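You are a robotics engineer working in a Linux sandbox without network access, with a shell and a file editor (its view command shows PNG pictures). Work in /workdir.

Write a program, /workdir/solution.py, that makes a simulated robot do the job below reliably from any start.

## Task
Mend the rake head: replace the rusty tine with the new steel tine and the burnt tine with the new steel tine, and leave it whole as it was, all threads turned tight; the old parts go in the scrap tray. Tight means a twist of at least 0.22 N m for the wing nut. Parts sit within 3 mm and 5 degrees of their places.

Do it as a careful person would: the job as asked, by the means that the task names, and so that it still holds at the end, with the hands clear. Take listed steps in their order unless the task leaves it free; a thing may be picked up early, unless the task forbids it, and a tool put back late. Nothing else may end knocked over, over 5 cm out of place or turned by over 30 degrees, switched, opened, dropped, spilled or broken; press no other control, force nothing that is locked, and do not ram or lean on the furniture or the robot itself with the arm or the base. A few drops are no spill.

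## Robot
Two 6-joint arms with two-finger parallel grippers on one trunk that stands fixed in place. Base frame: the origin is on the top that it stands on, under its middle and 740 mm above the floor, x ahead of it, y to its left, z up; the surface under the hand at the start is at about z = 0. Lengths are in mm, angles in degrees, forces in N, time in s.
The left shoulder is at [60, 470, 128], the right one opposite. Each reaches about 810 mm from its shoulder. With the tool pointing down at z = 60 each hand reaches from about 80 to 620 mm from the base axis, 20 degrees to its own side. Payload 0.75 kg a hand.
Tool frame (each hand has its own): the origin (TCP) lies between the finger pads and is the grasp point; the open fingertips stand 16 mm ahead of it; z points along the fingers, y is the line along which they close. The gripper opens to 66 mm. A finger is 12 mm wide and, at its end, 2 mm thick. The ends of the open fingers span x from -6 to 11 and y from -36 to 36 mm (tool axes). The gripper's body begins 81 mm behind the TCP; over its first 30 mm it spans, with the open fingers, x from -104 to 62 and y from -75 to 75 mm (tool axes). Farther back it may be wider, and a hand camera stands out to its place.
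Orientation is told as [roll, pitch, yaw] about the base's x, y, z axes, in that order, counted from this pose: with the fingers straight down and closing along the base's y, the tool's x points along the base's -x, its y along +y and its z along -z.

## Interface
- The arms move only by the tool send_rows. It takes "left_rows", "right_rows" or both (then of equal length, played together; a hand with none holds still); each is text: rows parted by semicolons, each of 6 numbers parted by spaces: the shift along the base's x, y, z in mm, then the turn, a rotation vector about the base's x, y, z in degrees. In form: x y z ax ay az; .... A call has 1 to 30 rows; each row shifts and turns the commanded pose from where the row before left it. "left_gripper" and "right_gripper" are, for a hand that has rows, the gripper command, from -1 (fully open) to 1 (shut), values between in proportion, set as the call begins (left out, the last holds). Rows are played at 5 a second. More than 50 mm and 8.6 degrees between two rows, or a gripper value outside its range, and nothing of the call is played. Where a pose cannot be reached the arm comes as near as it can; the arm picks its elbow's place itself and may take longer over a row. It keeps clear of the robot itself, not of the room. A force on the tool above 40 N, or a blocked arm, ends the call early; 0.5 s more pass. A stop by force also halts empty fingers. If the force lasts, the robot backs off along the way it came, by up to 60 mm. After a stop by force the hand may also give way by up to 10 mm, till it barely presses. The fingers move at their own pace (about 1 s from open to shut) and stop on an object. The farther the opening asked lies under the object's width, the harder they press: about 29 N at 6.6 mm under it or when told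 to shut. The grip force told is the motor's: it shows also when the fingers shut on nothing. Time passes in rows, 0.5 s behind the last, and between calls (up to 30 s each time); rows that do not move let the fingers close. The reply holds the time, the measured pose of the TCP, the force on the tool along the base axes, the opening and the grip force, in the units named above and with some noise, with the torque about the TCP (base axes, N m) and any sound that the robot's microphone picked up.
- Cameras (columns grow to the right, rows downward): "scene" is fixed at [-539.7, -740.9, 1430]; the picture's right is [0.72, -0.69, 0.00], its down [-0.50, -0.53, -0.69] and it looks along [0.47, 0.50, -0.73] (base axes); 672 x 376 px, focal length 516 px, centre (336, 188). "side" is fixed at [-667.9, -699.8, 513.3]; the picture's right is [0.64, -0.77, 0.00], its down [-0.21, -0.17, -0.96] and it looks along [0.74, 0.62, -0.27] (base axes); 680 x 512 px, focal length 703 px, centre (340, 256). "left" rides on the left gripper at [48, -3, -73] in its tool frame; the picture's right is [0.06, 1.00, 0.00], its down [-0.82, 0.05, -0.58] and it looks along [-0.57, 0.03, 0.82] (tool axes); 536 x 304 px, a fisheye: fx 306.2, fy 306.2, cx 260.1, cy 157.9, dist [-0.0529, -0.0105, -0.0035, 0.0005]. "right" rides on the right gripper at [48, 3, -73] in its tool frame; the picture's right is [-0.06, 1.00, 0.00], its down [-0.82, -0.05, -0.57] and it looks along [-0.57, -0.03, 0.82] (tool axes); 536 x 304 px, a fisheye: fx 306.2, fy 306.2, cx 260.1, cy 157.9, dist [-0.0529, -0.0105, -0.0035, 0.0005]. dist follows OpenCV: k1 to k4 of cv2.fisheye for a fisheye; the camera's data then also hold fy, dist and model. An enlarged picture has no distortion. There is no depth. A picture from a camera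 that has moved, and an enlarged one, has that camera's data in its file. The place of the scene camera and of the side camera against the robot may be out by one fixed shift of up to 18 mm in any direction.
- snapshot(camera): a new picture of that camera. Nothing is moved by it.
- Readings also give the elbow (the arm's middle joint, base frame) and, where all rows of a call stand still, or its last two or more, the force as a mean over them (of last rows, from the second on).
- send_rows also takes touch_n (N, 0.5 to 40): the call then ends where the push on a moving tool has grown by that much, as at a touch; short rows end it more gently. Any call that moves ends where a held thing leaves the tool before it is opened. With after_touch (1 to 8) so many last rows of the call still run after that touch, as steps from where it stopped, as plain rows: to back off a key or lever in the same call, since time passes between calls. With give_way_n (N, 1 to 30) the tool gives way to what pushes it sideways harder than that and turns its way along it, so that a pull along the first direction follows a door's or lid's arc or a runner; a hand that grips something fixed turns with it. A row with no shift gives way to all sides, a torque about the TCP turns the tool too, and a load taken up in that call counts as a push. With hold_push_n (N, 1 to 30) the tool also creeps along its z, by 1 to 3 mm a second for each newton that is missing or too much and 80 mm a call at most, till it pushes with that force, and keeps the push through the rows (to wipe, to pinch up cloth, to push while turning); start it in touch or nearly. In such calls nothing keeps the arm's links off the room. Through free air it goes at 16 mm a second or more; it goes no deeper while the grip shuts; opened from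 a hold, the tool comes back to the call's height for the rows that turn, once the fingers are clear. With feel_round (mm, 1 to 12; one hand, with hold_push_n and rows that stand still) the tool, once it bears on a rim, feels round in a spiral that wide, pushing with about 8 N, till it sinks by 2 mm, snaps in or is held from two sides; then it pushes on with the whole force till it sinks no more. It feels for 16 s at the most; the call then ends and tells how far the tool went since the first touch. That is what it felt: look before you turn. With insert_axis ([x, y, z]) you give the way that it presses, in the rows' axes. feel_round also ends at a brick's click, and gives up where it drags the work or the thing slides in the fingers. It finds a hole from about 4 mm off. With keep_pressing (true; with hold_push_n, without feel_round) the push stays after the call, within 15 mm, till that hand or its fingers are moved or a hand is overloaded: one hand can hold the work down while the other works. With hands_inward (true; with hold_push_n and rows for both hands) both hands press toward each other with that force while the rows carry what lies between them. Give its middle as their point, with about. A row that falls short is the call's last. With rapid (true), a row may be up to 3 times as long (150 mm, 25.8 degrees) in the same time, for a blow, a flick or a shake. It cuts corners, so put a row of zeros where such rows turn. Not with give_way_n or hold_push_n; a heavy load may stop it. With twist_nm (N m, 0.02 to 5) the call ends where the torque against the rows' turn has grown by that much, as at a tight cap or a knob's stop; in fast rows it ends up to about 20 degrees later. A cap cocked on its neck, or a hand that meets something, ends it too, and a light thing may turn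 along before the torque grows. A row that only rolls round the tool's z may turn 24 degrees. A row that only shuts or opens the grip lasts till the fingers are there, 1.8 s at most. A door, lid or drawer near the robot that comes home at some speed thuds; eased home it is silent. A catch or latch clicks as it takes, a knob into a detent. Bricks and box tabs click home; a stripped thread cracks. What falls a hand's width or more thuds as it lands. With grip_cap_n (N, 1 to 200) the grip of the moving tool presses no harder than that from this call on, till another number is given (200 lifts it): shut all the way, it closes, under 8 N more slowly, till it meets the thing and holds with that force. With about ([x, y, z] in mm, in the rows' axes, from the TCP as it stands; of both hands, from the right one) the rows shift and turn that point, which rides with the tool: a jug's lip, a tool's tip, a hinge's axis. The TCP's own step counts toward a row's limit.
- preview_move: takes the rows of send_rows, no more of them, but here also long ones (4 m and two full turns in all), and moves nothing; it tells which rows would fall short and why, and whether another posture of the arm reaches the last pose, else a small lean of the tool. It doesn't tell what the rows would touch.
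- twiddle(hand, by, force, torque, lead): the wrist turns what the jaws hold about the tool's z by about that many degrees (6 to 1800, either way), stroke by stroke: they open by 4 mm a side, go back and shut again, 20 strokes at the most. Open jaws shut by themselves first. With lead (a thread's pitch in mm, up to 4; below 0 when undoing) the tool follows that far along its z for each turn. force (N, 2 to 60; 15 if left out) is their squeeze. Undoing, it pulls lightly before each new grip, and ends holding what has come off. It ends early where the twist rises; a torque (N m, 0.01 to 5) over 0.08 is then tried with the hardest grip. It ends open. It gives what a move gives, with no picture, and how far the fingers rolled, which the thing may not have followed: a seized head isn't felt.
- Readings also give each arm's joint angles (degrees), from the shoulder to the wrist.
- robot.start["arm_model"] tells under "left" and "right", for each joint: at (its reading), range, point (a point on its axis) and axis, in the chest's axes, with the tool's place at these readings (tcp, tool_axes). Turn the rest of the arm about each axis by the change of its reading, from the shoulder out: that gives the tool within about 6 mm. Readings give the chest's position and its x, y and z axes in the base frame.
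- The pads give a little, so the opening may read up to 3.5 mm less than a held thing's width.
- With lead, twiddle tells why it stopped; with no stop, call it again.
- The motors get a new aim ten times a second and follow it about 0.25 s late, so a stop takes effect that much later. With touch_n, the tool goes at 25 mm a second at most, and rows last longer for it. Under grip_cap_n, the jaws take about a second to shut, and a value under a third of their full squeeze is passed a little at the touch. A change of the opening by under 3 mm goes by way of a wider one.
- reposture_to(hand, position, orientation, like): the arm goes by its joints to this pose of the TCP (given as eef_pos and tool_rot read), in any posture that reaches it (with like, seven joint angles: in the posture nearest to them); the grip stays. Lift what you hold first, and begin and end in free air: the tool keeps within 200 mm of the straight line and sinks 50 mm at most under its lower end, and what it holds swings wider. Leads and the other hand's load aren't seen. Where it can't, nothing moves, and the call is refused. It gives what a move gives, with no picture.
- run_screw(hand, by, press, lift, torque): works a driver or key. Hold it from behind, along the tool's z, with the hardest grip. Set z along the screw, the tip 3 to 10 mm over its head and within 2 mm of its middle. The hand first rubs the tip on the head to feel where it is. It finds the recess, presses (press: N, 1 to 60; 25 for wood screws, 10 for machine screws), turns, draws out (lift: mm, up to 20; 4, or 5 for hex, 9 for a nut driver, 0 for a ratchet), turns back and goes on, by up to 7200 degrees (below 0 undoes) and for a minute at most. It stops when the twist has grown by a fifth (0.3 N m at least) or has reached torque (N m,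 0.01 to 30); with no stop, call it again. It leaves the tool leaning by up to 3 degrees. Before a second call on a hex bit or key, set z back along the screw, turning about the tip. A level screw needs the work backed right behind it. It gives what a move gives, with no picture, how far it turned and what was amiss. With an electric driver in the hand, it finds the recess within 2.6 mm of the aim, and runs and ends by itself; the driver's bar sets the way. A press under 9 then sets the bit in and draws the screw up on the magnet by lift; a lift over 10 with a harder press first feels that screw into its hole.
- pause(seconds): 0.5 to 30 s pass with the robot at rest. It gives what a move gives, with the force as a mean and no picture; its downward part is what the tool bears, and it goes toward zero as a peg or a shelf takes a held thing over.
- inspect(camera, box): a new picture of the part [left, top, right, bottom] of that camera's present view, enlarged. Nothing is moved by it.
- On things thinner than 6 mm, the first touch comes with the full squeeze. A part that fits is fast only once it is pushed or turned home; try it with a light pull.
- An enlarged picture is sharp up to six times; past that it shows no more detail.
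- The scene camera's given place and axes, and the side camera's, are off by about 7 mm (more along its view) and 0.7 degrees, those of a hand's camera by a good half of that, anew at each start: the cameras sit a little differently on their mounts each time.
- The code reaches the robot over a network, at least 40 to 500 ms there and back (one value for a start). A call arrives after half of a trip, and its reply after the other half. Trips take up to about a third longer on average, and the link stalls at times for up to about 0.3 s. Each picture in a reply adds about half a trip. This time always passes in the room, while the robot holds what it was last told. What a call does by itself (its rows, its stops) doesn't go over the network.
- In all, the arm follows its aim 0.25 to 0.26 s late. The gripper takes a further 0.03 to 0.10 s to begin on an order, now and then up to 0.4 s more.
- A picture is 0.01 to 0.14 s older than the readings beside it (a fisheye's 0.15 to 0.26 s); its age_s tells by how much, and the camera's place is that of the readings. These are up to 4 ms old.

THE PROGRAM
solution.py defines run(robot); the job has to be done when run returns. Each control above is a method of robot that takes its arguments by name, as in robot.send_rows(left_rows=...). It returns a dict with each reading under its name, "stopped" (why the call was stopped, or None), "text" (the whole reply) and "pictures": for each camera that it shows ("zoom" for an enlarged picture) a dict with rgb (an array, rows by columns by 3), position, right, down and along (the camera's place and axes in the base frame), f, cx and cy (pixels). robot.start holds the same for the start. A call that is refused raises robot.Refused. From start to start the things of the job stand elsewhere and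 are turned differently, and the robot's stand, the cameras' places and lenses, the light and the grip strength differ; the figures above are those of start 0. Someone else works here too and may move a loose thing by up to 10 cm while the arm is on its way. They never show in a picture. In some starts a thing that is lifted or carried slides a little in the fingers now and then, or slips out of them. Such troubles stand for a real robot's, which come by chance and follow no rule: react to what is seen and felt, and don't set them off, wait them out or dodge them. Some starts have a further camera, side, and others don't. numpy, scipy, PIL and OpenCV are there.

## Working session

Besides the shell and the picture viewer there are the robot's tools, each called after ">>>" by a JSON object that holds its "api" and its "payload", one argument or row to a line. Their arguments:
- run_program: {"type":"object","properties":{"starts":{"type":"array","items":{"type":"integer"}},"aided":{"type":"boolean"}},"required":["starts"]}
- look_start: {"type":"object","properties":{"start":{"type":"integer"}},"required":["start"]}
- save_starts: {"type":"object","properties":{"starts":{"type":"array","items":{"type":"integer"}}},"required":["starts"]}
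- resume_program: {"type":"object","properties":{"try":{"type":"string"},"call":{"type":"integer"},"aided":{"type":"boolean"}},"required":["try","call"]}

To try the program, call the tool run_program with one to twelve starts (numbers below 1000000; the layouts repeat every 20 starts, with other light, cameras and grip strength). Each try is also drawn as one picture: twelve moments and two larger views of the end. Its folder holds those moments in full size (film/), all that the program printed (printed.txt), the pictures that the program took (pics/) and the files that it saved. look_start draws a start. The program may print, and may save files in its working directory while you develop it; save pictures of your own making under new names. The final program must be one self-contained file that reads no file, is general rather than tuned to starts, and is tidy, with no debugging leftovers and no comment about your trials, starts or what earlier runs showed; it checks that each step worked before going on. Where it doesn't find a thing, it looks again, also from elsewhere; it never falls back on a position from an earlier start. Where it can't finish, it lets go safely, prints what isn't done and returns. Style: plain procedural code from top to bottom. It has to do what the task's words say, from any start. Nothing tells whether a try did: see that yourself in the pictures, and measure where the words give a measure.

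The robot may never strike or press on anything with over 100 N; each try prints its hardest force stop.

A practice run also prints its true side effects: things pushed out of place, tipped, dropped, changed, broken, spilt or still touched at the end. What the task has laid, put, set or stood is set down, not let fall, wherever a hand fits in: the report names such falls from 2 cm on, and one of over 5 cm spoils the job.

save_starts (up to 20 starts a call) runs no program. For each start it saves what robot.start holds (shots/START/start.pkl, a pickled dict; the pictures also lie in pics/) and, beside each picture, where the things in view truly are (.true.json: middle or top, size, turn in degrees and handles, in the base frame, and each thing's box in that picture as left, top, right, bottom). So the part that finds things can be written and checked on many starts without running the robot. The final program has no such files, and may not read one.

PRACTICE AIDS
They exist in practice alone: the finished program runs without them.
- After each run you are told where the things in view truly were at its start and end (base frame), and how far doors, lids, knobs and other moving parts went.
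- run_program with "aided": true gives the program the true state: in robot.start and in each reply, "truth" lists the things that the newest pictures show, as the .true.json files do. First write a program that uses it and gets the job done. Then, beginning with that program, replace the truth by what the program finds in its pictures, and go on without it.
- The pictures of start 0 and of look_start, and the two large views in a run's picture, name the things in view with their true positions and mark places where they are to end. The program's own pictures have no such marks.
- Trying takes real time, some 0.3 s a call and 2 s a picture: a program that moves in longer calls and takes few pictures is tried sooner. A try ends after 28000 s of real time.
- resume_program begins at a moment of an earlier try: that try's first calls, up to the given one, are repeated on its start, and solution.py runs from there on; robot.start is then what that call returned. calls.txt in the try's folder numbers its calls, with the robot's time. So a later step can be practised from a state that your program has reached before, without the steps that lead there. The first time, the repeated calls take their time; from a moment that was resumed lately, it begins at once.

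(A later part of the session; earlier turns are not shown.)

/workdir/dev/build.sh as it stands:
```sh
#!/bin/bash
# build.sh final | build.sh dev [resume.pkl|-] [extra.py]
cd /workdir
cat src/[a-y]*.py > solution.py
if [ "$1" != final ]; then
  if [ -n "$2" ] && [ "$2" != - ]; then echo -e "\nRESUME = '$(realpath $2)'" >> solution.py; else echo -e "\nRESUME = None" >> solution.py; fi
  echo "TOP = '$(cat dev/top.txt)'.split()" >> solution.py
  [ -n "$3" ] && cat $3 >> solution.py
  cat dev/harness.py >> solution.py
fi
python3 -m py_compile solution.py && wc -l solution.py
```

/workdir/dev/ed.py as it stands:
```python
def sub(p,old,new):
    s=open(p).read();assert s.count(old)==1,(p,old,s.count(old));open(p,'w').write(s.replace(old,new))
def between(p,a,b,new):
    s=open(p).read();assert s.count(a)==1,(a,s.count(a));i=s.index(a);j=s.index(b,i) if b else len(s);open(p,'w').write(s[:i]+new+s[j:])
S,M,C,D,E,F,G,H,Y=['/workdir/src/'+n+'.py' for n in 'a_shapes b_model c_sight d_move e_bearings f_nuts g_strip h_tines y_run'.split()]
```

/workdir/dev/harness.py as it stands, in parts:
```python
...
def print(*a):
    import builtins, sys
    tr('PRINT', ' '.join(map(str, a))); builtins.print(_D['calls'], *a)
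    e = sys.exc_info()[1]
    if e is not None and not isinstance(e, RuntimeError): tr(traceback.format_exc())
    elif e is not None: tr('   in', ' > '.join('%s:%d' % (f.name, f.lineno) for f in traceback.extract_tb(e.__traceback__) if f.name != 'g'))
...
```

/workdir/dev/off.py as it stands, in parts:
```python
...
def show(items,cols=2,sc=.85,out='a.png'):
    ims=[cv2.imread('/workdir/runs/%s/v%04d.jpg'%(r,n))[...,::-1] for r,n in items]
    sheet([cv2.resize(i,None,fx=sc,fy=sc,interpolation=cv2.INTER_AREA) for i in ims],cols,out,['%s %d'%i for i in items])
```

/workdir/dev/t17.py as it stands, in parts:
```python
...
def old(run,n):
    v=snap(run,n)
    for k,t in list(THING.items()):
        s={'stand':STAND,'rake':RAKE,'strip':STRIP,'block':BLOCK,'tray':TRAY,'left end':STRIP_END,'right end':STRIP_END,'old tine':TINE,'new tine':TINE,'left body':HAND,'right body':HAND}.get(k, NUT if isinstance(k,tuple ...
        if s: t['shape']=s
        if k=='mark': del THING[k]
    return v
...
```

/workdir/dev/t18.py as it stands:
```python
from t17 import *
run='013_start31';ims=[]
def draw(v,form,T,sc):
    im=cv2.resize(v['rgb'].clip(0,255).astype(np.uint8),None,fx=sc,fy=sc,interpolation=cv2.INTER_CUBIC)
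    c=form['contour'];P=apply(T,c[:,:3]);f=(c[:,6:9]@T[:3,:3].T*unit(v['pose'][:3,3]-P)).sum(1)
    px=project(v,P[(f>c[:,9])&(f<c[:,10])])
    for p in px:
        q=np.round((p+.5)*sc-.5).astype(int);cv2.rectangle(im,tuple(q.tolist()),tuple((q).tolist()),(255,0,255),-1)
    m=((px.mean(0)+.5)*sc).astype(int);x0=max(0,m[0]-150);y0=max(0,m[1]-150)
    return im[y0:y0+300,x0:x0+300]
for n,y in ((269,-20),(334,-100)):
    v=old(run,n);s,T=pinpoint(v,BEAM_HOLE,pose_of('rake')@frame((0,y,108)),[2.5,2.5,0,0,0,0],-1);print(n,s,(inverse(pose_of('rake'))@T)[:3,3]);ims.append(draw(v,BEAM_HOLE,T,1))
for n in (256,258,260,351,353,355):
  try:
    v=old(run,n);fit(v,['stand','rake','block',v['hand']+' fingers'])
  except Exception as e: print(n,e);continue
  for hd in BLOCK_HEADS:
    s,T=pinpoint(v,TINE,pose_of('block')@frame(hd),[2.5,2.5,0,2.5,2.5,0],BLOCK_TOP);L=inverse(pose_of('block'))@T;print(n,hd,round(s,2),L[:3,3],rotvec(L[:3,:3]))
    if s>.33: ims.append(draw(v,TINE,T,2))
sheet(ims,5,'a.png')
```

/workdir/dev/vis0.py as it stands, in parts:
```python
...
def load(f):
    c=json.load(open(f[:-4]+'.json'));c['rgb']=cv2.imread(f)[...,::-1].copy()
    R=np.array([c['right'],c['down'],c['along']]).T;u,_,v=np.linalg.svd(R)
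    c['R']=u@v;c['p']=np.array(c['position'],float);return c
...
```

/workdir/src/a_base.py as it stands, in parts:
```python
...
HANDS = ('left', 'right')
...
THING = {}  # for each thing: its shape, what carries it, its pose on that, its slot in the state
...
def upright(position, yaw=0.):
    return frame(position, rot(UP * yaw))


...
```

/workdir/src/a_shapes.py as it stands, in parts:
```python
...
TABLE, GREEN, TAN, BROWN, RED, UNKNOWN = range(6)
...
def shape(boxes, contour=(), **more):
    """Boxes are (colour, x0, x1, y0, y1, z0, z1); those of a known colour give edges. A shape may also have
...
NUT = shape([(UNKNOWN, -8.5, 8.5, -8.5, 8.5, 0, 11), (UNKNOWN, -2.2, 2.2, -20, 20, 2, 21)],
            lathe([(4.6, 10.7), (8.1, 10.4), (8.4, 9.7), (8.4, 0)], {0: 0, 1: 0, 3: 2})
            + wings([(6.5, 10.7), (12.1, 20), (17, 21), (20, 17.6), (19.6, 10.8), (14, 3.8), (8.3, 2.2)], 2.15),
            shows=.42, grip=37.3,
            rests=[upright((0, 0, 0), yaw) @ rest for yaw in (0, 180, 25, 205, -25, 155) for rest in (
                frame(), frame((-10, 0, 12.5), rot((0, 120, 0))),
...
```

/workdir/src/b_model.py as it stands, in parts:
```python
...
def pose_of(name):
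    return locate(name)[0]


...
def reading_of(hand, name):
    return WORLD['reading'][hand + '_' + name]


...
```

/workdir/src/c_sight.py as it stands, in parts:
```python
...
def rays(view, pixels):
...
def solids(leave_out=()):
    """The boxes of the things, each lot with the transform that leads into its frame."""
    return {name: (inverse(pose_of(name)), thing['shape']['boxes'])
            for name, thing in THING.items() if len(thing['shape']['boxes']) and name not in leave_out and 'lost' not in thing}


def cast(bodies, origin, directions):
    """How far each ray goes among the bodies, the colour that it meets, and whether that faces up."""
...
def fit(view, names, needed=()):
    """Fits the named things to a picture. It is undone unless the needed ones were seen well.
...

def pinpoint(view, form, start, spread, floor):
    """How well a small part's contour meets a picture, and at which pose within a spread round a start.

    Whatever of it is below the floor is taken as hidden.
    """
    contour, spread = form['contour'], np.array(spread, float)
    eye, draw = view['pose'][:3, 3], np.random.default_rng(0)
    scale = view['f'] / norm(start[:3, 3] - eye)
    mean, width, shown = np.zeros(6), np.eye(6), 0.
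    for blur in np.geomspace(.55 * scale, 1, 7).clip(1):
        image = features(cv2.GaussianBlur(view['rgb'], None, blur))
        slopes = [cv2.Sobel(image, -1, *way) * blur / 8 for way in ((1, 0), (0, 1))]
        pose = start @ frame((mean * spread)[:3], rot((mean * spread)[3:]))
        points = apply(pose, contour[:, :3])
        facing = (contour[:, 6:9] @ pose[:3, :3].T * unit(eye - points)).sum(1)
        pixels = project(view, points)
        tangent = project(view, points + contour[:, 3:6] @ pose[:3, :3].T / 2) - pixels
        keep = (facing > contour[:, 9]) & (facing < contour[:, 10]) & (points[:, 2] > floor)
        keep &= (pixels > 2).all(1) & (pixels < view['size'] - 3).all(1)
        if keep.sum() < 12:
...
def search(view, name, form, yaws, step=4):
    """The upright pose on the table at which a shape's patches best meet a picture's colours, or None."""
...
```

View /workdir/pics/a.png

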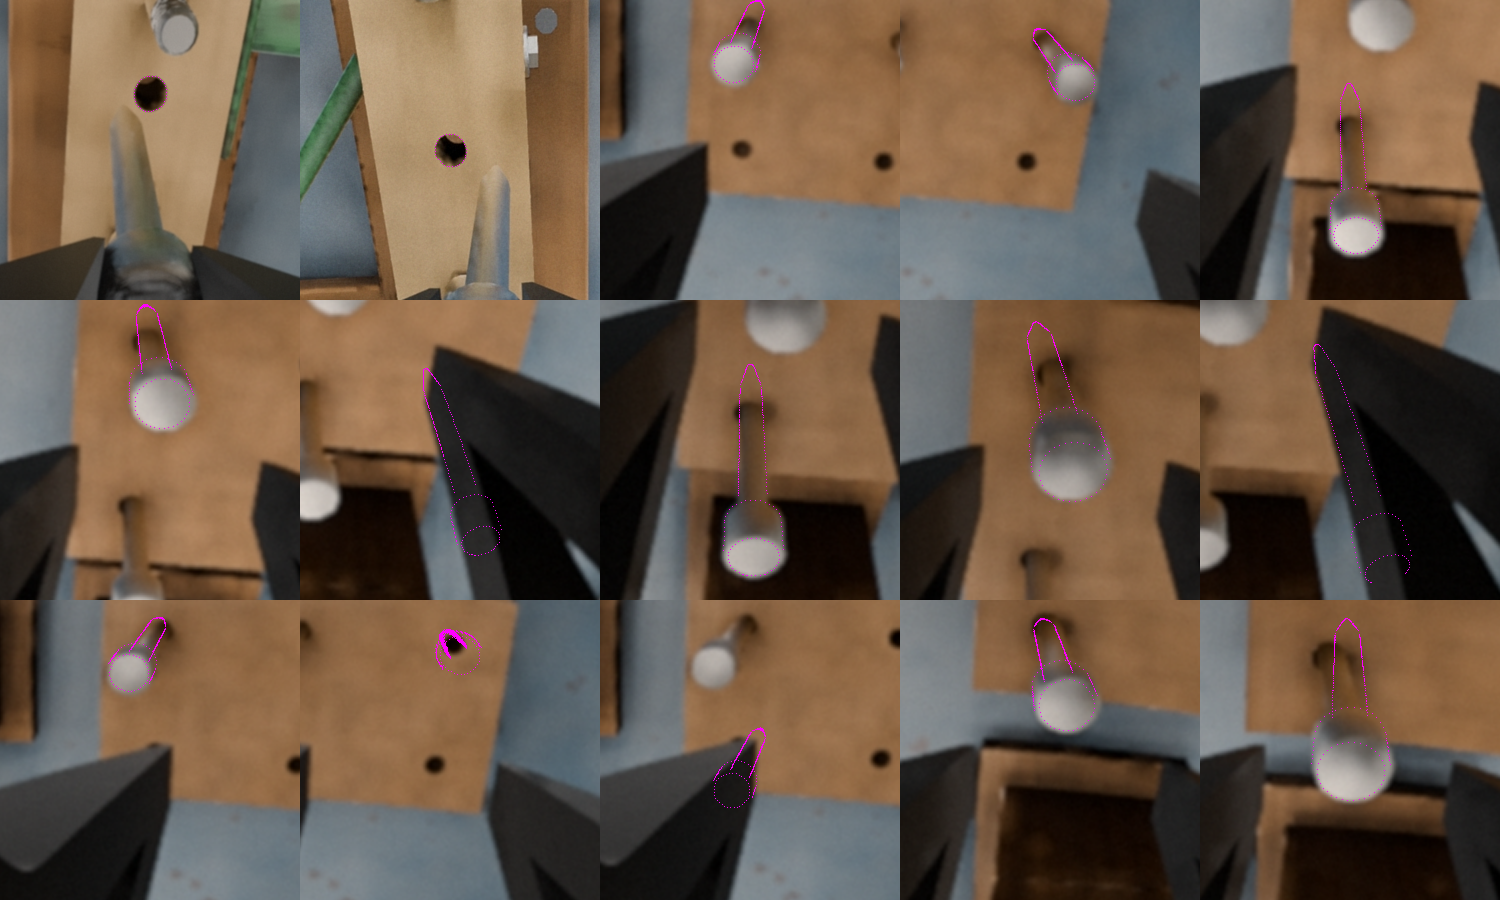

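```bash
cd /workdir/dev; cat > e9.py <<'EOF'
from ed import *
sub(C,'def pinpoint(view, form, start, spread, floor):','''def beside_fingers(view):
    """1 where a picture is clear of the hand's open fingers, whose edges could pass for those of a part."""
    grid = np.stack(np.meshgrid(*[np.arange(1.5, size, 4) for size in view['size']]), -1)
    name, eye = view['hand'] + ' fingers', view['pose'][:3, 3]
    reach, colour, _ = cast([solids()[name]], eye, rays(view, grid.reshape(-1, 2)))
    hidden = (colour == UNKNOWN) & (reach < 150) & (reading_of(view['hand'], 'grasp_force') < 3)
    clear = cv2.erode(1 - hidden.reshape(grid.shape[:2]).astype(np.float32), np.ones((3, 3)))
    return cv2.resize(clear, view['size'].tolist())[..., None]


def pinpoint(view, form, start, spread, floor):''')
sub(C,"    mean, width, shown = np.zeros(6), np.eye(6), 0.\n","    mean, width, shown, clear = np.zeros(6), np.eye(6), 0., beside_fingers(view)\n")
sub(C,"cv2.Sobel(image, -1, *way) * blur / 8 for","cv2.Sobel(image, -1, *way) * clear * blur / 8 for")
EOF
python3 e9.py; python3 t18.py | awk '$5>0.3 || NR<3'; python3 - <<'EOF'
from t17 import *
import re
run='013_start31'
for l in open(f'../runs/{run}/trace.txt'):
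    m=re.search(r'pin view(\d+) \[nut,(-?\d+)\] (\S+) on (\S+)',l)
    if m and float(m[3])>.42 and m[4] in('rake','None'):
        v=old(run,int(m[1]));fit(v,['stand','rake','strip',v['hand']+' fingers']);n=('nut',int(m[2]));t=time.time()
        if n not in THING or THING[n]['on'] in HANDS: continue
        print(m[1],m[3],round(max(pinpoint(v,NUT,pose_of(n)@upright((0,0,0),y),[2.5,2.5,1.5,0,0,10],-1)[0] for y in range(0,180,30)),2),round(time.time()-t,1))
EOF
```

```text
269 0.8356014020370853 [  0.29 -19.65 108.  ]
334 0.7779778342084056 [  -0.09 -101.25  108.  ]
256 (-25, -28, 127) 0.52 [-23.14 -26.88 127.  ] [-0.91  3.8   0.  ]
256 (-25, 28, 127) 0.55 [-23.7   28.95 127.  ] [ 0.89 -0.86  0.  ]
258 (-25, -28, 127) 0.62 [-23.4  -25.61 127.  ] [-4.17  0.5   0.  ]
258 (-25, 28, 127) 0.48 [-23.71  29.92 127.  ] [ 0.69  0.63 -0.  ]
260 (-25, -28, 127) 0.61 [-23.57 -25.57 127.  ] [-5.62  0.19  0.  ]
260 (-25, 28, 127) 0.44 [-23.21  29.16 127.  ] [1.8  3.79 0.  ]
351 (-25, -28, 127) 0.53 [-21.63 -32.11 127.  ] [-0.01  0.4  -0.  ]
351 (-25, 28, 127) 0.35 [-31.94  20.58 127.  ] [ 6.23 -5.84 -0.  ]
353 (-25, -28, 127) 0.43 [-21.84 -31.98 127.  ] [-1.99  1.96  0.  ]
355 (-25, -28, 127) 0.35 [-22.16 -32.31 127.  ] [ 3.37 -1.81  0.  ]
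7 0.55 0.56 4.1
10 0.56 0.56 3.4
14 0.59 0.59 4.4
23 0.63 0.63 3.2
34 0.62 0.62 3.3
45 0.62 0.62 3.2
50 0.62 0.61 3.3
64 0.59 0.59 4.2
68 0.57 0.58 3.8
72 0.62 0.57 3.6
79 0.61 0.61 3.6
87 0.64 0.6 3.3
99 0.63 0.63 3.3
110 0.63 0.61 3.3
116 0.62 0.6 3.5
132 0.58 0.58 3.6
134 0.54 0.54 3.9
137 0.57 0.56 3.7
141 0.59 0.58 3.8
150 0.60 0.59 3.9
156 0.63 0.61 4.2
169 0.63 0.55 3.7
181 0.63 0.58 3.7
185 0.61 0.59 3.7
198 0.55 0.55 3.6
```

```bash
cd /workdir/dev; ./build.sh dev
```

```text
2144 solution.py
```

>>> {"api": "run_program", "payload": {
  "starts": [40,44,47,51],
  "aided": true
}}

```text
start 40: the program ran to its end; ended at 648 s after 302 calls; force stops 0; side effects: none; picture: runs/014_start40/film.png
truly, at the start (base frame, mm): steel tine middle [310.0, 280.0, 72.0], turned -90.0 degrees; steel tine middle [310.0, 240.0, 72.0], turned -90.0 degrees; steel tine middle [310.0, 200.0, 72.0], turned -90.0 degrees; steel tine middle [310.0, 160.0, 72.0], turned -90.0 degrees; steel tine middle [310.0, 120.0, 72.0], turned -90.0 degrees; steel tine middle [286.0, 474.0, 79.0], turned -90.0 degrees; steel tine middle [310.0, 40.0, 72.0], turned -90.0 degrees; steel tine middle [286.0, 418.0, 79.0], turned -90.0 degrees; steel tine middle [310.0, -40.0, 72.0], turned -90.0 degrees; steel tine middle [310.0, -80.0, 72.0], turned -90.0 degrees; keeper strip middle [310.0, 100.0, 127.0], turned -90.0 degrees; wing nut middle [310.0, 260.0, 144.0], turned -90.0 degrees; wing nut middle [310.0, 100.0, 144.0], turned -90.0 degrees; wing nut middle [310.0, -60.0, 144.0], turned -90.0 degrees; rusty tine middle [310.0, 80.0, 72.0], turned -90.0 degrees; burnt tine middle [310.0, 0.0, 72.0], turned -90.0 degrees
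truly, at the end (base frame, mm): steel tine middle [309.0, 281.0, 72.0], turned -90.0 degrees; steel tine middle [309.0, 241.0, 72.0], turned -90.0 degrees; steel tine middle [309.0, 201.0, 72.0], turned -90.0 degrees; steel tine middle [309.0, 161.0, 72.0], turned -90.0 degrees; steel tine middle [309.0, 121.0, 72.0], turned -90.0 degrees; steel tine middle [286.0, 474.0, 79.0], turned -90.0 degrees; steel tine middle [309.0, 41.0, 72.0], turned -90.0 degrees; steel tine middle [286.0, 418.0, 79.0], turned -90.0 degrees; steel tine middle [309.0, -39.0, 72.0], turned -90.0 degrees; steel tine middle [309.0, -79.0, 72.0], turned -90.0 degrees; keeper strip middle [185.0, 4.0, 7.0], turned -90.0 degrees; wing nut middle [123.0, 246.0, 11.0], turned 179.0 degrees; wing nut middle [107.0, 157.0, 11.0], turned 179.0 degrees; wing nut middle [101.0, -150.0, 11.0], turned 148.0 degrees; rusty tine middle [52.0, -213.0, 5.0], turned -90.0 degrees; burnt tine middle [309.0, 1.0, 72.0], turned -90.0 degrees
244 trouble: the scrap tray is not where it was
252 trouble: the scrap tray is not where it was
260 trouble: the scrap tray is not where it was
270 trouble: the scrap tray is not where it was
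278 trouble: the scrap tray is not where it was
286 trouble: the scrap tray is not where it was
302 Not done: replacing the rusty tine, replacing the burnt tine, putting the keeper strip back, tightening the wing nuts.

start 44: the program ran to its end; ended at 657 s after 290 calls; force stops 0; side effects: none; picture: runs/014_start44/film.png
truly, at the start (base frame, mm): steel tine middle [310.0, 180.0, 72.0], turned -90.0 degrees; steel tine middle [310.0, 140.0, 72.0], turned -90.0 degrees; steel tine middle [310.0, 100.0, 72.0], turned -90.0 degrees; steel tine middle [310.0, 60.0, 72.0], turned -90.0 degrees; steel tine middle [310.0, 20.0, 72.0], turned -90.0 degrees; steel tine middle [286.0, 374.0, 79.0], turned -90.0 degrees; steel tine middle [310.0, -60.0, 72.0], turned -90.0 degrees; steel tine middle [286.0, 318.0, 79.0], turned -90.0 degrees; steel tine middle [310.0, -140.0, 72.0], turned -90.0 degrees; steel tine middle [310.0, -180.0, 72.0], turned -90.0 degrees; keeper strip middle [310.0, 0.0, 127.0], turned -90.0 degrees; wing nut middle [310.0, 160.0, 144.0], turned -90.0 degrees; wing nut middle [310.0, 0.0, 144.0], turned -90.0 degrees; wing nut middle [310.0, -160.0, 144.0], turned -90.0 degrees; rusty tine middle [310.0, -20.0, 72.0], turned -90.0 degrees; burnt tine middle [310.0, -100.0, 72.0], turned -90.0 degrees
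truly, at the end (base frame, mm): steel tine middle [310.0, 180.0, 72.0], turned -90.0 degrees; steel tine middle [310.0, 140.0, 72.0], turned -90.0 degrees; steel tine middle [310.0, 100.0, 72.0], turned -90.0 degrees; steel tine middle [310.0, 60.0, 72.0], turned -90.0 degrees; steel tine middle [310.0, 21.0, 72.0], turned -90.0 degrees; steel tine middle [286.0, 374.0, 79.0], turned -90.0 degrees; steel tine middle [310.0, -59.0, 72.0], turned -90.0 degrees; steel tine middle [286.0, 318.0, 79.0], turned -90.0 degrees; steel tine middle [309.0, -139.0, 72.0], turned -90.0 degrees; steel tine middle [309.0, -179.0, 72.0], turned -90.0 degrees; keeper strip middle [310.0, 1.0, 127.0], turned -90.0 degrees; wing nut middle [311.0, 160.0, 148.0], turned -53.0 degrees; wing nut middle [99.0, -142.0, 11.0], turned -30.0 degrees; wing nut middle [133.0, -254.0, 11.0], turned 150.0 degrees; rusty tine middle [310.0, -19.0, 72.0], turned -90.0 degrees; burnt tine middle [310.0, -99.0, 72.0], turned -90.0 degrees
92 trouble: a wing nut does not show between the jaws
94 trouble: a hand cannot reach its goal
96 trouble: a hand cannot reach its goal
182 trouble: a hand met something
207 trouble: a hand met something
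235 trouble: a hand met something
252 trouble: a hand met something
268 trouble: a hand met something
283 trouble: a hand met something
290 Not done: replacing the rusty tine, replacing the burnt tine, putting the keeper strip back, tightening the wing nuts.

start 47: the program ran to its end; ended at 702 s after 310 calls; force stops 0; side effects: none; picture: runs/014_start47/film.png
truly, at the start (base frame, mm): steel tine middle [286.0, 524.0, 79.0], turned -90.0 degrees; steel tine middle [286.0, 468.0, 79.0], turned -90.0 degrees; keeper strip middle [310.0, 150.0, 127.0], turned -90.0 degrees; wing nut middle [310.0, 310.0, 144.0], turned -90.0 degrees; wing nut middle [310.0, 150.0, 144.0], turned -90.0 degrees; wing nut middle [310.0, -10.0, 144.0], turned -90.0 degrees; scrap tray top [310.0, -215.0, 4.0], turned -90.0 degrees; rake beam middle [375.0, 150.0, 114.0], turned -90.0 degrees; scrap tray middle [310.0, -215.0, 15.0], turned -90.0 degrees
truly, at the end (base frame, mm): steel tine middle [309.0, 330.0, 72.0], turned -90.0 degrees; steel tine middle [309.0, 290.0, 72.0], turned -90.0 degrees; steel tine middle [309.0, 250.0, 72.0], turned -90.0 degrees; steel tine middle [309.0, 210.0, 72.0], turned -90.0 degrees; steel tine middle [310.0, 170.0, 72.0], turned -90.0 degrees; steel tine middle [286.0, 524.0, 79.0], turned -90.0 degrees; steel tine middle [310.0, 90.0, 72.0], turned -90.0 degrees; steel tine middle [286.0, 468.0, 79.0], turned -90.0 degrees; steel tine middle [310.0, 10.0, 72.0], turned -90.0 degrees; steel tine middle [310.0, -30.0, 72.0], turned -90.0 degrees; keeper strip middle [183.0, 2.0, 7.0], turned -90.0 degrees; wing nut middle [121.0, 247.0, 11.0], turned 180.0 degrees; wing nut middle [106.0, 156.0, 11.0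], turned 179.0 degrees; wing nut middle [111.0, -150.0, 11.0], turned 150.0 degrees; rusty tine middle [63.0, -209.0, 5.0], turned -90.0 degrees; burnt tine middle [310.0, 50.0, 72.0], turned -90.0 degrees
254 trouble: the scrap tray is not where it was
262 trouble: the scrap tray is not where it was
270 trouble: the scrap tray is not where it was
278 trouble: the scrap tray is not where it was
286 trouble: the scrap tray is not where it was
294 trouble: the scrap tray is not where it was
310 Not done: replacing the rusty tine, replacing the burnt tine, putting the keeper strip back, tightening the wing nuts.

start 51: the program ran to its end; ended at 621 s after 287 calls; force stops 0; side effects: none; picture: runs/014_start51/film.png
truly, at the start (base frame, mm): steel tine middle [236.0, 374.0, 79.0], turned -90.0 degrees; steel tine middle [236.0, 318.0, 79.0], turned -90.0 degrees; keeper strip middle [260.0, 0.0, 127.0], turned -90.0 degrees; wing nut middle [260.0, 160.0, 144.0], turned -90.0 degrees; wing nut middle [260.0, 0.0, 144.0], turned -90.0 degrees; wing nut middle [260.0, -160.0, 144.0], turned -90.0 degrees; scrap tray top [260.0, -365.0, 4.0], turned -90.0 degrees; rake beam middle [325.0, 0.0, 114.0], turned -90.0 degrees; scrap tray middle [260.0, -365.0, 15.0], turned -90.0 degrees; leaflet middle [554.0, 295.0, 133.0], turned -91.0 degrees
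truly, at the end (base frame, mm): steel tine middle [259.0, 180.0, 72.0], turned -90.0 degrees; steel tine middle [259.0, 140.0, 72.0], turned -90.0 degrees; steel tine middle [259.0, 100.0, 72.0], turned -90.0 degrees; steel tine middle [259.0, 60.0, 72.0], turned -90.0 degrees; steel tine middle [259.0, 20.0, 72.0], turned -90.0 degrees; steel tine middle [236.0, 374.0, 79.0], turned -90.0 degrees; steel tine middle [259.0, -60.0, 72.0], turned -89.0 degrees; steel tine middle [236.0, 318.0, 79.0], turned -90.0 degrees; steel tine middle [259.0, -140.0, 72.0], turned -90.0 degrees; steel tine middle [259.0, -180.0, 72.0], turned -90.0 degrees; keeper strip middle [135.0, -6.0, 7.0], turned -90.0 degrees; wing nut middle [74.0, 239.0, 11.0], turned -180.0 degrees; wing nut middle [59.0, 168.0, 11.0], turned -177.0 degrees; wing nut middle [63.0, -168.0, 11.0], turned 180.0 degrees; rusty tine middle [64.0, -244.0, 5.0], turned -89.0 degrees; burnt tine middle [259.0, -100.0, 72.0], turned -89.0 degrees
231 trouble: the scrap tray is not where it was
239 trouble: the scrap tray is not where it was
247 trouble: the scrap tray is not where it was
255 trouble: the scrap tray is not where it was
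263 trouble: the scrap tray is not where it was
271 trouble: the scrap tray is not where it was
287 Not done: replacing the rusty tine, replacing the burnt tine, putting the keeper strip back, tightening the wing nuts.
```

```bash
cd /workdir; grep -n -A60 "step 7" runs/014_start40/trace.txt | cut -c1-200 | head -90
```

```text
379: 227 ==== step 7 scrap_tine rusty tine 22 clock 480 real 974
380- 227  draw_tine right rusty tine 26
381- 227   travel right <309.4 82.9 171.8 y91.0 t26.0> right_gripper=0.15
382- 228    = off [-1.02 -0.51 -0.51 -0.14 -0.28  0.12] F[-1.5 -1.2  1.6] Tz-0.05 w27.5
383- 229   fit view229 True [-0.4  -0.43  0.89 -0.11  0.1   0.28] stand 0.78 rake 0.87 strip 0.61 block 0.96 right fingers 0.85
384- 229   spot view229 TINE FOUND 0.56 of 1 <309.8 87.2 119.8 y1.0 t0.0> shift [0.19 0.48 0.  ] [0. 0. 0.]
385- 229   settle r<309.8 84.5 145.1 y91.1 t26.0> [ 2.8  0.  11. ] 1.20
386- 230    = off [-0.18  0.15  1.02 -0.08 -0.32  0.26] F[0.5 2.3 2.7] Tz-0.05 w27.5
387- 231   fit view231 True [ 0.32  0.04 -0.73  0.06  0.22 -0.05] stand 0.99 rake 0.78 strip 0.59 block 0.89 right fingers 0.91
388- 231   spot view231 TINE FOUND 0.54 of 1 <310.0 86.5 119.9 y1.1 t0.0> shift [ 0.   -0.95  0.  ] [0. 0. 0.]
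389- 231   move r<310.0 85.1 127.1 y91.1 t26.0> speed=6 free=True
390- 232    = off [ 0.77  0.3   3.79  0.26 -0.46  0.01] F[1.6 4.9 3. ] Tz-0.06 w27.5
391- 232   settle r<310.0 85.1 127.1 y91.1 t26.0> [ 2.8  0.  11. ] 0.80
392- 233    = off [ 0.03 -0.55  0.12 -0.14 -0.09 -0.08] F[-3.5 -6.7  2.8] Tz0.06 w27.5
393- 235   grip 0 <309.8 83.4 127.0 y91.0 t25.6> F[-4.4 -9.1 -0.2] Tz-0.02 w11.4
394- 235   move r<309.8 83.4 226.0 y91.0 t25.6> speed=7
395- 236    = off [-0.49 -0.65 -5.12 -0.52  0.1   0.29] F[ -7.7 -15.3  -6.2] Tz0.05 w11.4
396- 236   move r<239.8 82.0 226.0 y91.0 t25.6>
397- 237    = off [  5.1    1.66 -10.78  -0.79   0.16  -0.46] F[ 7.6 15.6  3.7] Tz0.08 w11.4
398- 238  fit view238 True [-1.23 -0.36 -0.57 -0.06  0.29  0.07] stand 0.80 rake 1.00 strip 0.88 block 0.82
399- 238   spot view238 TINE FOUND 0.62 of 1 <242.5 88.3 205.4 y90.7 t2.7> shift [ 1.39  0.31 -1.77] [-1.61 -3.88  0.  ]
400- 238    held [0.63 0.31 9.72] [ 1.58 22.12 -0.36] pitch 22.1
401- 238  see_tray
402- 238   travel right <207.0 -264.0 290.0 y-0.0 t0.0>
403- 239    = off [ 0.17 -0.28  2.78  0.37 -0.31  0.41] F[2.2 4.6 3.3] Tz0.10 w11.4
404- 240   fit view240 True [ 0.99  0.44 -0.27 -0.   -0.13 -0.49] stand 1.00 rake 1.00 strip 0.98
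405- 240   search tray None
406- 240   travel right <235.0 -230.0 315.0 y-0.0 t0.0>
407- 241    = off [-1.03  0.   -2.68 -0.12  0.14 -0.27] F[-4.3 -4.4 -6.6] Tz-0.11 w11.4
408- 242   fit view242 True [-0.34 -0.08  0.57  0.17 -0.03  0.03] stand 0.96 rake 0.90
409- 242   search tray <320.0 -260.0 0.0 y-0.0 t0.0>
410- 242  travel right <342.2 -309.5 165.3 y90.0 t0.0>
411- 243   = off [ 2.86  0.73  0.65  0.01 -0.35  0.24] F[0.4 0.8 2.4] Tz-0.07 w11.4
412- 244  fit view244 True [-0.32 -0.01 -1.07 -0.28  0.21 -0.24] stand 0.98
413- 244   spot view244 TINE FOUND 0.53 of 1 <344.4 -310.5 157.2 y90.1 t9.8> shift [-0.33 -0.4   1.57] [0.11 9.39 0.  ]
414- 244    held [ 2.84 -0.05  7.77] [1.5  9.39 0.08] pitch 9.4
415- 244  share_in view244 4 0.82
416- 244  PRINT trouble: the scrap tray is not where it was
417- 244     in attempt:1968 > scrap_tine:1882 > require:964
418- 244  regain_footing
419- 246   grip 61.50 <257.3 343.3 292.7 y0.8 t0.1> F[-3.   2.  -3.8] Tz0.08 w61.6
420- 246   move r<344.4 -309.1 199.6 y90.0 t0.4> speed=7
421- 247    = off [-0.1  -0.31 -4.   -0.45  0.78  0.16] F[-0.1  0.8 -4.8] Tz-0.07 w11.4
422- 248  fit view248 True [ 0.57  0.12  1.21 -0.05  0.03  0.05] stand 0.84 strip 1.00
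423- 248   spot view248 TINE FOUND 0.56 of 1 <344.8 -311.1 189.2 y90.4 t12.9> shift [ 0.28  0.   -0.22] [0.06 2.57 0.  ]
424- 248    held [ 2.6  -0.05  8.03] [ 1.44 11.96  0.12] pitch 12.0
425- 248  see_tray
426- 248   travel right <255.0 -260.0 290.0 y-0.0 t0.0>
427- 249    = off [ 0.74 -1.82  0.69  0.26  0.35 -0.26] F[ 0.7 -0.1 -3.7] Tz0.06 w11.4
428- 250   fit view250 True [0.69 1.76 2.51 0.21 0.08 0.05] stand 0.96 rake 0.93 strip 1.00
429- 250   search tray <324.0 -260.0 0.0 y-0.0 t0.0>
430- 250  travel right <345.8 -308.4 163.9 y90.0 t0.0>
431- 251   = off [ 0.98  0.59  1.93 -0.03 -0.32  0.21] F[0.7 1.1 2.5] Tz-0.09 w11.4
432- 252  fit view252 True [-0.81 -0.86 -1.01 -0.19  0.22 -0.19] stand 1.00
433- 252   spot view252 TINE FOUND 0.52 of 3 <345.6 -310.0 156.5 y90.1 t10.3> shift [ 0.53  0.34 -0.09] [-0.25  1.87  0.  ]
434- 252    held [2.43 0.29 8.14] [1.68 9.86 0.17] pitch 9.9
435- 252  share_in view252 4 0.73
436- 252  PRINT trouble: the scrap tray is not where it was
437- 252     in attempt:1968 > scrap_tine:1882 > require:964
438- 252  regain_footing
439- 254   grip 66.00 <258.1 344.7 293.6 y0.6 t0.1> F[-2.9  2.  -2.9] Tz0.01 w65.6
```

```bash
cd /workdir; awk '$1>=82 && $1<=104' runs/014_start44/trace.txt | cut -c1-220; echo; awk '$1>=166 && $1<=186' runs/014_start44/trace.txt | cut -c1-220
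```

```text
  85    = off [ 0.01  0.67 -0.2   0.49  0.21 -0.32] F[-6.7 10.9 -2.4] Tz0.08 w54.2
  86    roll 181.91 <313.7 -2.5 153.7 y27.6 t0.2> F[-3.4  5.4 -0.1] Tz-0.11 w37.8
  86     nut height 1.39
  87   roll -180 <314.8 -0.2 151.1 y-151.4 t0.7> F[ 0.9  1.5 -1.2] Tz0.07 w53.8
  88    roll 179.70 <314.7 -1.1 151.6 y27.1 t0.1> F[ 5.1 -8.4  4. ] Tz-0.09 w36.3
  88     nut height 2.01
  89   roll -180 <318.1 5.5 150.7 y-150.9 t1.2> F[-1.9  9.5 -3.3] Tz0.12 w54.2
  90     STOP stopped in row 6 (left hand): the held thing left the tool; the commanded pose is now the measured one
  90    roll 179.68 <331.4 20.3 150.0 y-99.8 t2.5> F[ 2.8 -6.   1.7] Tz0.04 w0.0
  90     nut height 2.01
  91   roll -180 <345.0 23.2 156.4 y128.1 t2.6> F[ 2.8 -0.1 -2.4] Tz0.62 w54.2
  92   fit view92 True [ 1.42  0.89 -1.58  0.26 -0.12  0.31] stand 0.95 strip 0.93 left fingers 0.76
  92   spot view92 NUT NONE 0.13 of 6 <323.4 -3.4 132.6 y-34.5 t0.0> shift [ 6.42  2.01 -3.23] [-0.   -0.   -1.46]
  92  PRINT trouble: a wing nut does not show between the jaws
  92     in attempt:1968 > take_nut_off:1430 > unscrew:1369 > centre_on_nut:1325 > expect:1212 > require:964
  92  regain_footing
  94   grip 66.00 <348.4 17.8 169.5 y127.5 t1.0> F[ 0.6 -3.4  3.1] Tz0.09 w65.9
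  94   move l<348.4 17.8 204.5 y127.5 t1.0> speed=7
  94  PRINT trouble: a hand cannot reach its goal
  94     in attempt:1967 > regain_footing:1959 > lift:975 > move:970 > require:964
  94  regain_footing
  96   grip 66.00 <354.5 8.6 183.6 y127.5 t2.3> F[-8.5 11.9 -4.9] Tz0.06 w65.9
  96   move l<354.5 8.6 218.6 y127.5 t2.3> speed=7
  96  PRINT trouble: a hand cannot reach its goal
  96     in attempt:1967 > regain_footing:1959 > lift:975 > move:970 > require:964
  96  regain_footing
  98   grip 66.00 <361.6 -2.8 199.2 y127.3 t6.1> F[-6.5 11.3 -4.2] Tz0.06 w65.9
 100   grip 66.00 <265.8 -346.5 289.0 y-0.7 t0.3> F[-2.6 -0.5 -2.9] Tz-0.12 w65.9
 100  find_again [nut,0] [[rake,[18],-1]]
 100   travel left <260.0 340.0 290.0 y-0.0 t0.0>
 102    = off [-3.23  3.93  8.02  0.83 -0.65 45.29] F[ 1.3 -2.3  0.4] Tz-0.04 w65.9
 102   travel right <282.3 -19.1 235.0 y-0.0 t0.0>
 103    = off [-0.96  1.29 -4.06  0.32 -0.    0.22] F[ -5.8 -13.2  -5.6] Tz0.07 w65.9
 104   fit view104 True [-3.82 -1.31  2.13  0.25  0.5  -0.4 ] stand 0.95 strip 0.72 block 0.96 right fingers 1.00

 166   grip 54 <103.5 -143.8 18.3 y59.8 t1.1> F[-0.1  1.8 -2.3] Tz0.00 w54.2
 166   move r<103.5 -143.8 58.3 y59.8 t1.1> speed=12
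 167    = off [-0.78 -1.82  1.83 -0.47  0.12 -0.03] F[ 0.1 -0.2 -5.1] Tz0.12 w54.2
 168   fit view168 True [-0.09  0.11 -0.11  0.03  0.04 -0.01] stand 0.90 right fingers 1.00
 168    spot view168 NUT FOUND 0.63 of 1 <105.7 -144.1 -0.8 y59.4 t0.8> shift [-2.22 -2.39 -0.81] [-0.52 -0.6  -0.58]
 168 ==== step 4 take_nut_off 160 clock 396 real 781
 168  unscrew left [nut,160]
 168   travel right <260.0 -340.0 290.0 y-0.0 t0.0>
 169    = off [-0.88 -1.3   0.35 -0.34  0.57 -0.1 ] F[-4.  -1.1 -3.7] Tz-0.11 w54.2
 169   travel left <317.4 157.8 196.6 y179.5 t0.0> left_gripper=-0.64
 171    = off [ 1.63  0.16  2.43 -1.96  1.13 44.81] F[-4.6  6.9 -3.5] Tz0.07 w53.8
 172   fit view172 True [-0.27  1.5  -0.86 -0.06  0.49  0.17] stand 0.54 strip 1.00 left fingers 0.99
 172   spot view172 NUT FOUND 0.61 of 1 <314.3 158.4 133.3 y-0.4 t0.0> shift [-0.5  -0.02 -0.47] [ 0.   -0.   -0.22]
 172   settle l<314.6 158.4 179.7 y179.7 t0.0> tolerance=1.50
 178    = off [ 2.81  2.01  1.37 -0.62  0.4  42.16] F[-4.7  3.5 -1.4] Tz0.10 w53.8
 178   move l<314.6 158.4 152.7 y179.7 t0.0> speed=7 free=True
 179    = off [ 1.36  0.98  0.05  0.05  0.01 41.25] F[0.8 0.  2.6] Tz0.05 w53.8
 180   fit view180 True [-0.1   0.1  -0.49  0.08  0.07 -0.06] stand 0.59 rake 1.00 strip 1.00 left fingers 0.93
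 180   spot view180 NUT FOUND 0.62 of 1 <314.3 158.5 133.2 y0.1 t0.0> shift [-0.42  0.03 -0.52] [-0.   0.   0.4]
 180   settle l<314.6 158.5 151.7 y-179.9 t0.0> tolerance=0.70
 182     STOP stopped in row 4 (left hand): the held thing left the tool; the commanded pose is now the measured one
 182  PRINT trouble: a hand met something
 182     in attempt:1968 > take_nut_off:1430 > unscrew:1359 > reach_round_nut:1320 > centre_on_nut:1326 > settle:1002 > require:964
 182  regain_footing
 183   grip 66.00 <312.0 158.2 149.6 y-129.9 t1.3> F[ 3.2 -2.8  1.9] Tz-0.02 w65.9
 183   move l<312.0 158.2 184.6 y-129.9 t1.3> speed=7
 184    = off [ 1.36 -2.36 -2.4  -0.56 -0.46 -2.94] F[-0.3  0.  -4.5] Tz0.04 w65.9
 186   grip 66.00 <261.7 -340.5 292.8 y-0.1 t0.1> F[ 0.5  0.2 -0.5] Tz0.00 w65.9
 186  unscrew left [nut,160]
 186   travel left <314.6 158.5 196.7 y-179.9 t0.0> left_gripper=-0.64
```

```bash
cd /workdir; awk '$1>=68 && $1<=86' runs/014_start44/trace.txt | cut -c1-200; cd dev; python3 - <<'EOF'
import pickle,numpy as np
L=pickle.load(open('../runs/014_start44/log.pkl','rb'))
for e in L:
    if 84<=e['n']<=96:
        print(e['n'],e['name'],{k:(v[:100] if isinstance(v,str) else v) for k,v in e['args'].items()});print('   ',e['r']['left_joint angles'],e['r']['text'][:260].replace('\n',' | '))
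EOF
python3 -c "
from off import *
show([('014_start40',244),('014_start40',252),('014_start40',240),('014_start47',254)],2,.7)"
```

```text
  68   fit view68 True [-1.39 -6.42 -7.61  0.13 -0.22 -0.23] stand 0.87 strip 1.00 block 0.50 left fingers 1.00
  68   spot view68 NUT FOUND 0.64 of 1 <316.3 -0.7 133.5 y0.2 t0.0> shift [-0.65  0.51 -0.4 ] [ 0.   -0.   -0.14]
  68   settle l<316.1 -0.4 179.9 y-179.7 t0.0> tolerance=1.50
  72    = off [ 0.27  0.92  0.51  0.37 -0.51 -0.38] F[  8.7 -17.1   4.8] Tz0.10 w53.8
  72   move l<316.1 -0.4 152.9 y-179.7 t0.0> speed=7 free=True
  73    = off [ 0.59 -1.21 -0.02  0.23 -0.12 -0.12] F[  6.9 -13.3   2.9] Tz-0.08 w53.8
  74   fit view74 True [-0.52 -1.55 -1.48  0.04 -0.37 -0.13] stand 0.87 strip 0.62 left fingers 0.97
  74   spot view74 NUT FOUND 0.62 of 1 <315.5 -2.1 132.5 y0.5 t0.0> shift [-1.68 -0.41 -1.42] [0.  0.  0.2]
  74   settle l<316.7 -1.2 151.9 y-179.4 t0.0> tolerance=0.70
  76    = off [ 0.23  0.37 -1.45  0.17 -0.3  -0.02] F[ 1.8 -3.6 -1.5] Tz0.08 w53.8
  77    roll 207.77 <313.9 -2.5 150.5 y26.8 t0.4> F[ 4.1 -9.8  4.6] Tz-0.11 w36.3
  77     nut height 0.74
  78   roll -180 <311.6 -1.6 150.5 y-151.9 t0.4> F[-4.2  7.4 -2.9] Tz0.04 w54.2
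  79   fit view79 True [-0.73 -0.49 -0.06 -0.06  0.03  0.18] stand 0.87 strip 1.00 left fingers 0.76
  79   spot view79 NUT FOUND 0.62 of 1 <315.9 -2.7 133.9 y-153.0 t0.0> shift [ 1.4   0.47 -0.71] [ 0.    0.   -0.35]
  79   settle l<316.9 -1.6 152.6 y-153.0 t0.0> tolerance=0.70
  85    = off [ 0.01  0.67 -0.2   0.49  0.21 -0.32] F[-6.7 10.9 -2.4] Tz0.08 w54.2
  86    roll 181.91 <313.7 -2.5 153.7 y27.6 t0.2> F[-3.4  5.4 -0.1] Tz-0.11 w37.8
  86     nut height 1.39
84 send_rows {'left_rows': '0.869 0.541 0.042 0.156 -0.249 -0.015; 0.216 0.193 0.011 0.057 -0.061 -0.040; 0.216 0.193 0.012 0.05'}
    [62.6, 40.7, 0.0, 42.8, -2.6, 97.9, -91.4] clock: 199.0 | left_eef_pos: [314.0, 0.2, 150.9] | left_tool_rot: [-1.4, 2.5, -153.6] | left_force: [-3.5, 4.9, -1.9] | left_wrist_torque: [-0.15, -0.01, 0.09] | left_gripper_width: 54.2 | left_grasp_force: 0.0 | left_joint angles: [62.6, 40.7, 0.0, 42.8, -2.6, 97.9, -91.4]
85 send_rows {'left_rows': '0.432 -0.599 0.012 -0.170 -0.123 -0.056; 0.191 -0.148 0.010 -0.041 -0.054 -0.049; 0.192 -0.148 0.011'}
    [62.6, 40.7, 0.0, 42.8, -2.8, 97.9, -91.9] clock: 200.6 | left_eef_pos: [314.7, 0.4, 150.8] | left_tool_rot: [-1.5, 2.7, -154.1] | left_force: [-6.7, 10.9, -2.4] | left_wrist_torque: [0.01, -0.09, 0.08] | left_gripper_width: 54.2 | left_grasp_force: 0.0 | left_joint angles: [62.6, 40.7, 0.0, 42.8, -2.8, 97.9, -91.9]
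86 send_rows {'left_rows': '-2.086 -0.236 2.119 -0.117 -0.061 -0.209; 0.000 0.000 0.000 0.000 0.000 0.000; 0.000 0.000 0.000 -1.', 'left_gripper': 1.0}
    [62.9, 40.4, 0.0, 43.3, -2.7, 97.5, 89.4] clock: 203.5 | left_eef_pos: [311.3, -1.0, 151.6] | left_tool_rot: [1.2, -2.7, 26.9] | left_force: [-3.4, 5.4, -0.1] | left_wrist_torque: [0.13, 0.21, -0.11] | left_gripper_width: 37.8 | left_grasp_force: 29.7 | left_joint angles: [62.9, 40.4, 0.0, 43.3, -2.7, 97.5, 89.4] | l
87 send_rows {'left_rows': '-3.915 -0.148 0.769 0.135 0.070 -0.380; 0.000 0.000 0.000 1.072 0.361 -22.472; 0.000 0.000 0.000 1.0', 'left_gripper': -0.6363636363636365}
    [62.7, 40.3, 0.0, 43.9, -2.9, 97.4, -89.7] clock: 206.2 | left_eef_pos: [312.7, 1.5, 149.0] | left_tool_rot: [-1.6, 2.9, -152.1] | left_force: [0.9, 1.5, -1.2] | left_wrist_torque: [0.08, -0.01, 0.07] | left_gripper_width: 53.8 | left_grasp_force: 0.0 | left_joint angles: [62.7, 40.3, 0.0, 43.9, -2.9, 97.4, -89.7] | l
88 send_rows {'left_rows': '0.651 2.599 -2.694 0.519 0.267 0.190; 0.000 0.000 0.000 0.000 0.000 0.000; 0.000 0.000 0.000 -0.964 ', 'left_gripper': 1.0}
    [62.7, 39.9, 0.0, 44.6, -2.7, 96.6, 88.9] clock: 209.0 | left_eef_pos: [312.5, 0.6, 149.4] | left_tool_rot: [1.1, -2.8, 26.5] | left_force: [5.1, -8.4, 4.0] | left_wrist_torque: [-0.04, 0.08, -0.09] | left_gripper_width: 36.3 | left_grasp_force: 30.0 | left_joint angles: [62.7, 39.9, 0.0, 44.6, -2.7, 96.6, 88.9] | le
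89 send_rows {'left_rows': '-1.288 1.721 0.426 0.215 0.111 -0.038; 0.000 0.000 0.000 0.923 0.652 -22.472; 0.000 0.000 0.000 0.92', 'left_gripper': -0.6363636363636365}
    [62.3, 39.6, 0.0, 45.2, -3.3, 97.2, -89.6] clock: 211.6 | left_eef_pos: [316.2, 7.4, 148.6] | left_tool_rot: [-2.0, 3.3, -151.6] | left_force: [-1.9, 9.5, -3.3] | left_wrist_torque: [-0.07, -0.04, 0.12] | left_gripper_width: 54.2 | left_grasp_force: 1.1 | left_joint angles: [62.3, 39.6, 0.0, 45.2, -3.3, 97.2, -89.6]
90 send_rows {'left_rows': '3.147 4.331 -1.054 0.384 0.200 0.520; 0.000 0.000 0.000 0.000 0.000 0.000; 0.000 0.000 0.000 -0.836 ', 'left_gripper': 1.0}
    [60.3, 39.0, 0.0, 46.5, -3.7, 97.9, -40.4] clock: 213.6 | left_eef_pos: [329.6, 22.2, 148.1] | left_tool_rot: [0.6, 4.9, -100.3] | left_force: [2.8, -6.0, 1.7] | left_wrist_torque: [-0.11, -0.03, 0.04] | left_gripper_width: 0.0 | left_grasp_force: 16.0 | left_joint angles: [60.3, 39.0, 0.0, 46.5, -3.7, 97.9, -40.4] | 
91 send_rows {'left_rows': '0.000 0.000 0.000 0.000 0.000 0.000; 0.000 0.000 0.000 0.575 1.849 -22.417; 0.000 0.000 0.000 0.575 ', 'left_gripper': -0.6363636363636365}
    [58.7, 41.1, 0.0, 41.5, -3.2, 100.9, -174.1] clock: 216.8 | left_eef_pos: [342.9, 24.8, 154.7] | left_tool_rot: [-3.5, -3.2, 127.8] | left_force: [2.8, -0.1, -2.4] | left_wrist_torque: [-0.16, -0.05, 0.62] | left_gripper_width: 54.2 | left_grasp_force: 0.0 | left_joint angles: [58.7, 41.1, 0.0, 41.5, -3.2, 100.9, -174
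92 snapshot {'camera': 'left'}Traceback (most recent call last):
  File "<stdin>", line 5, in <module>
KeyError: 'left_joint angles'
```

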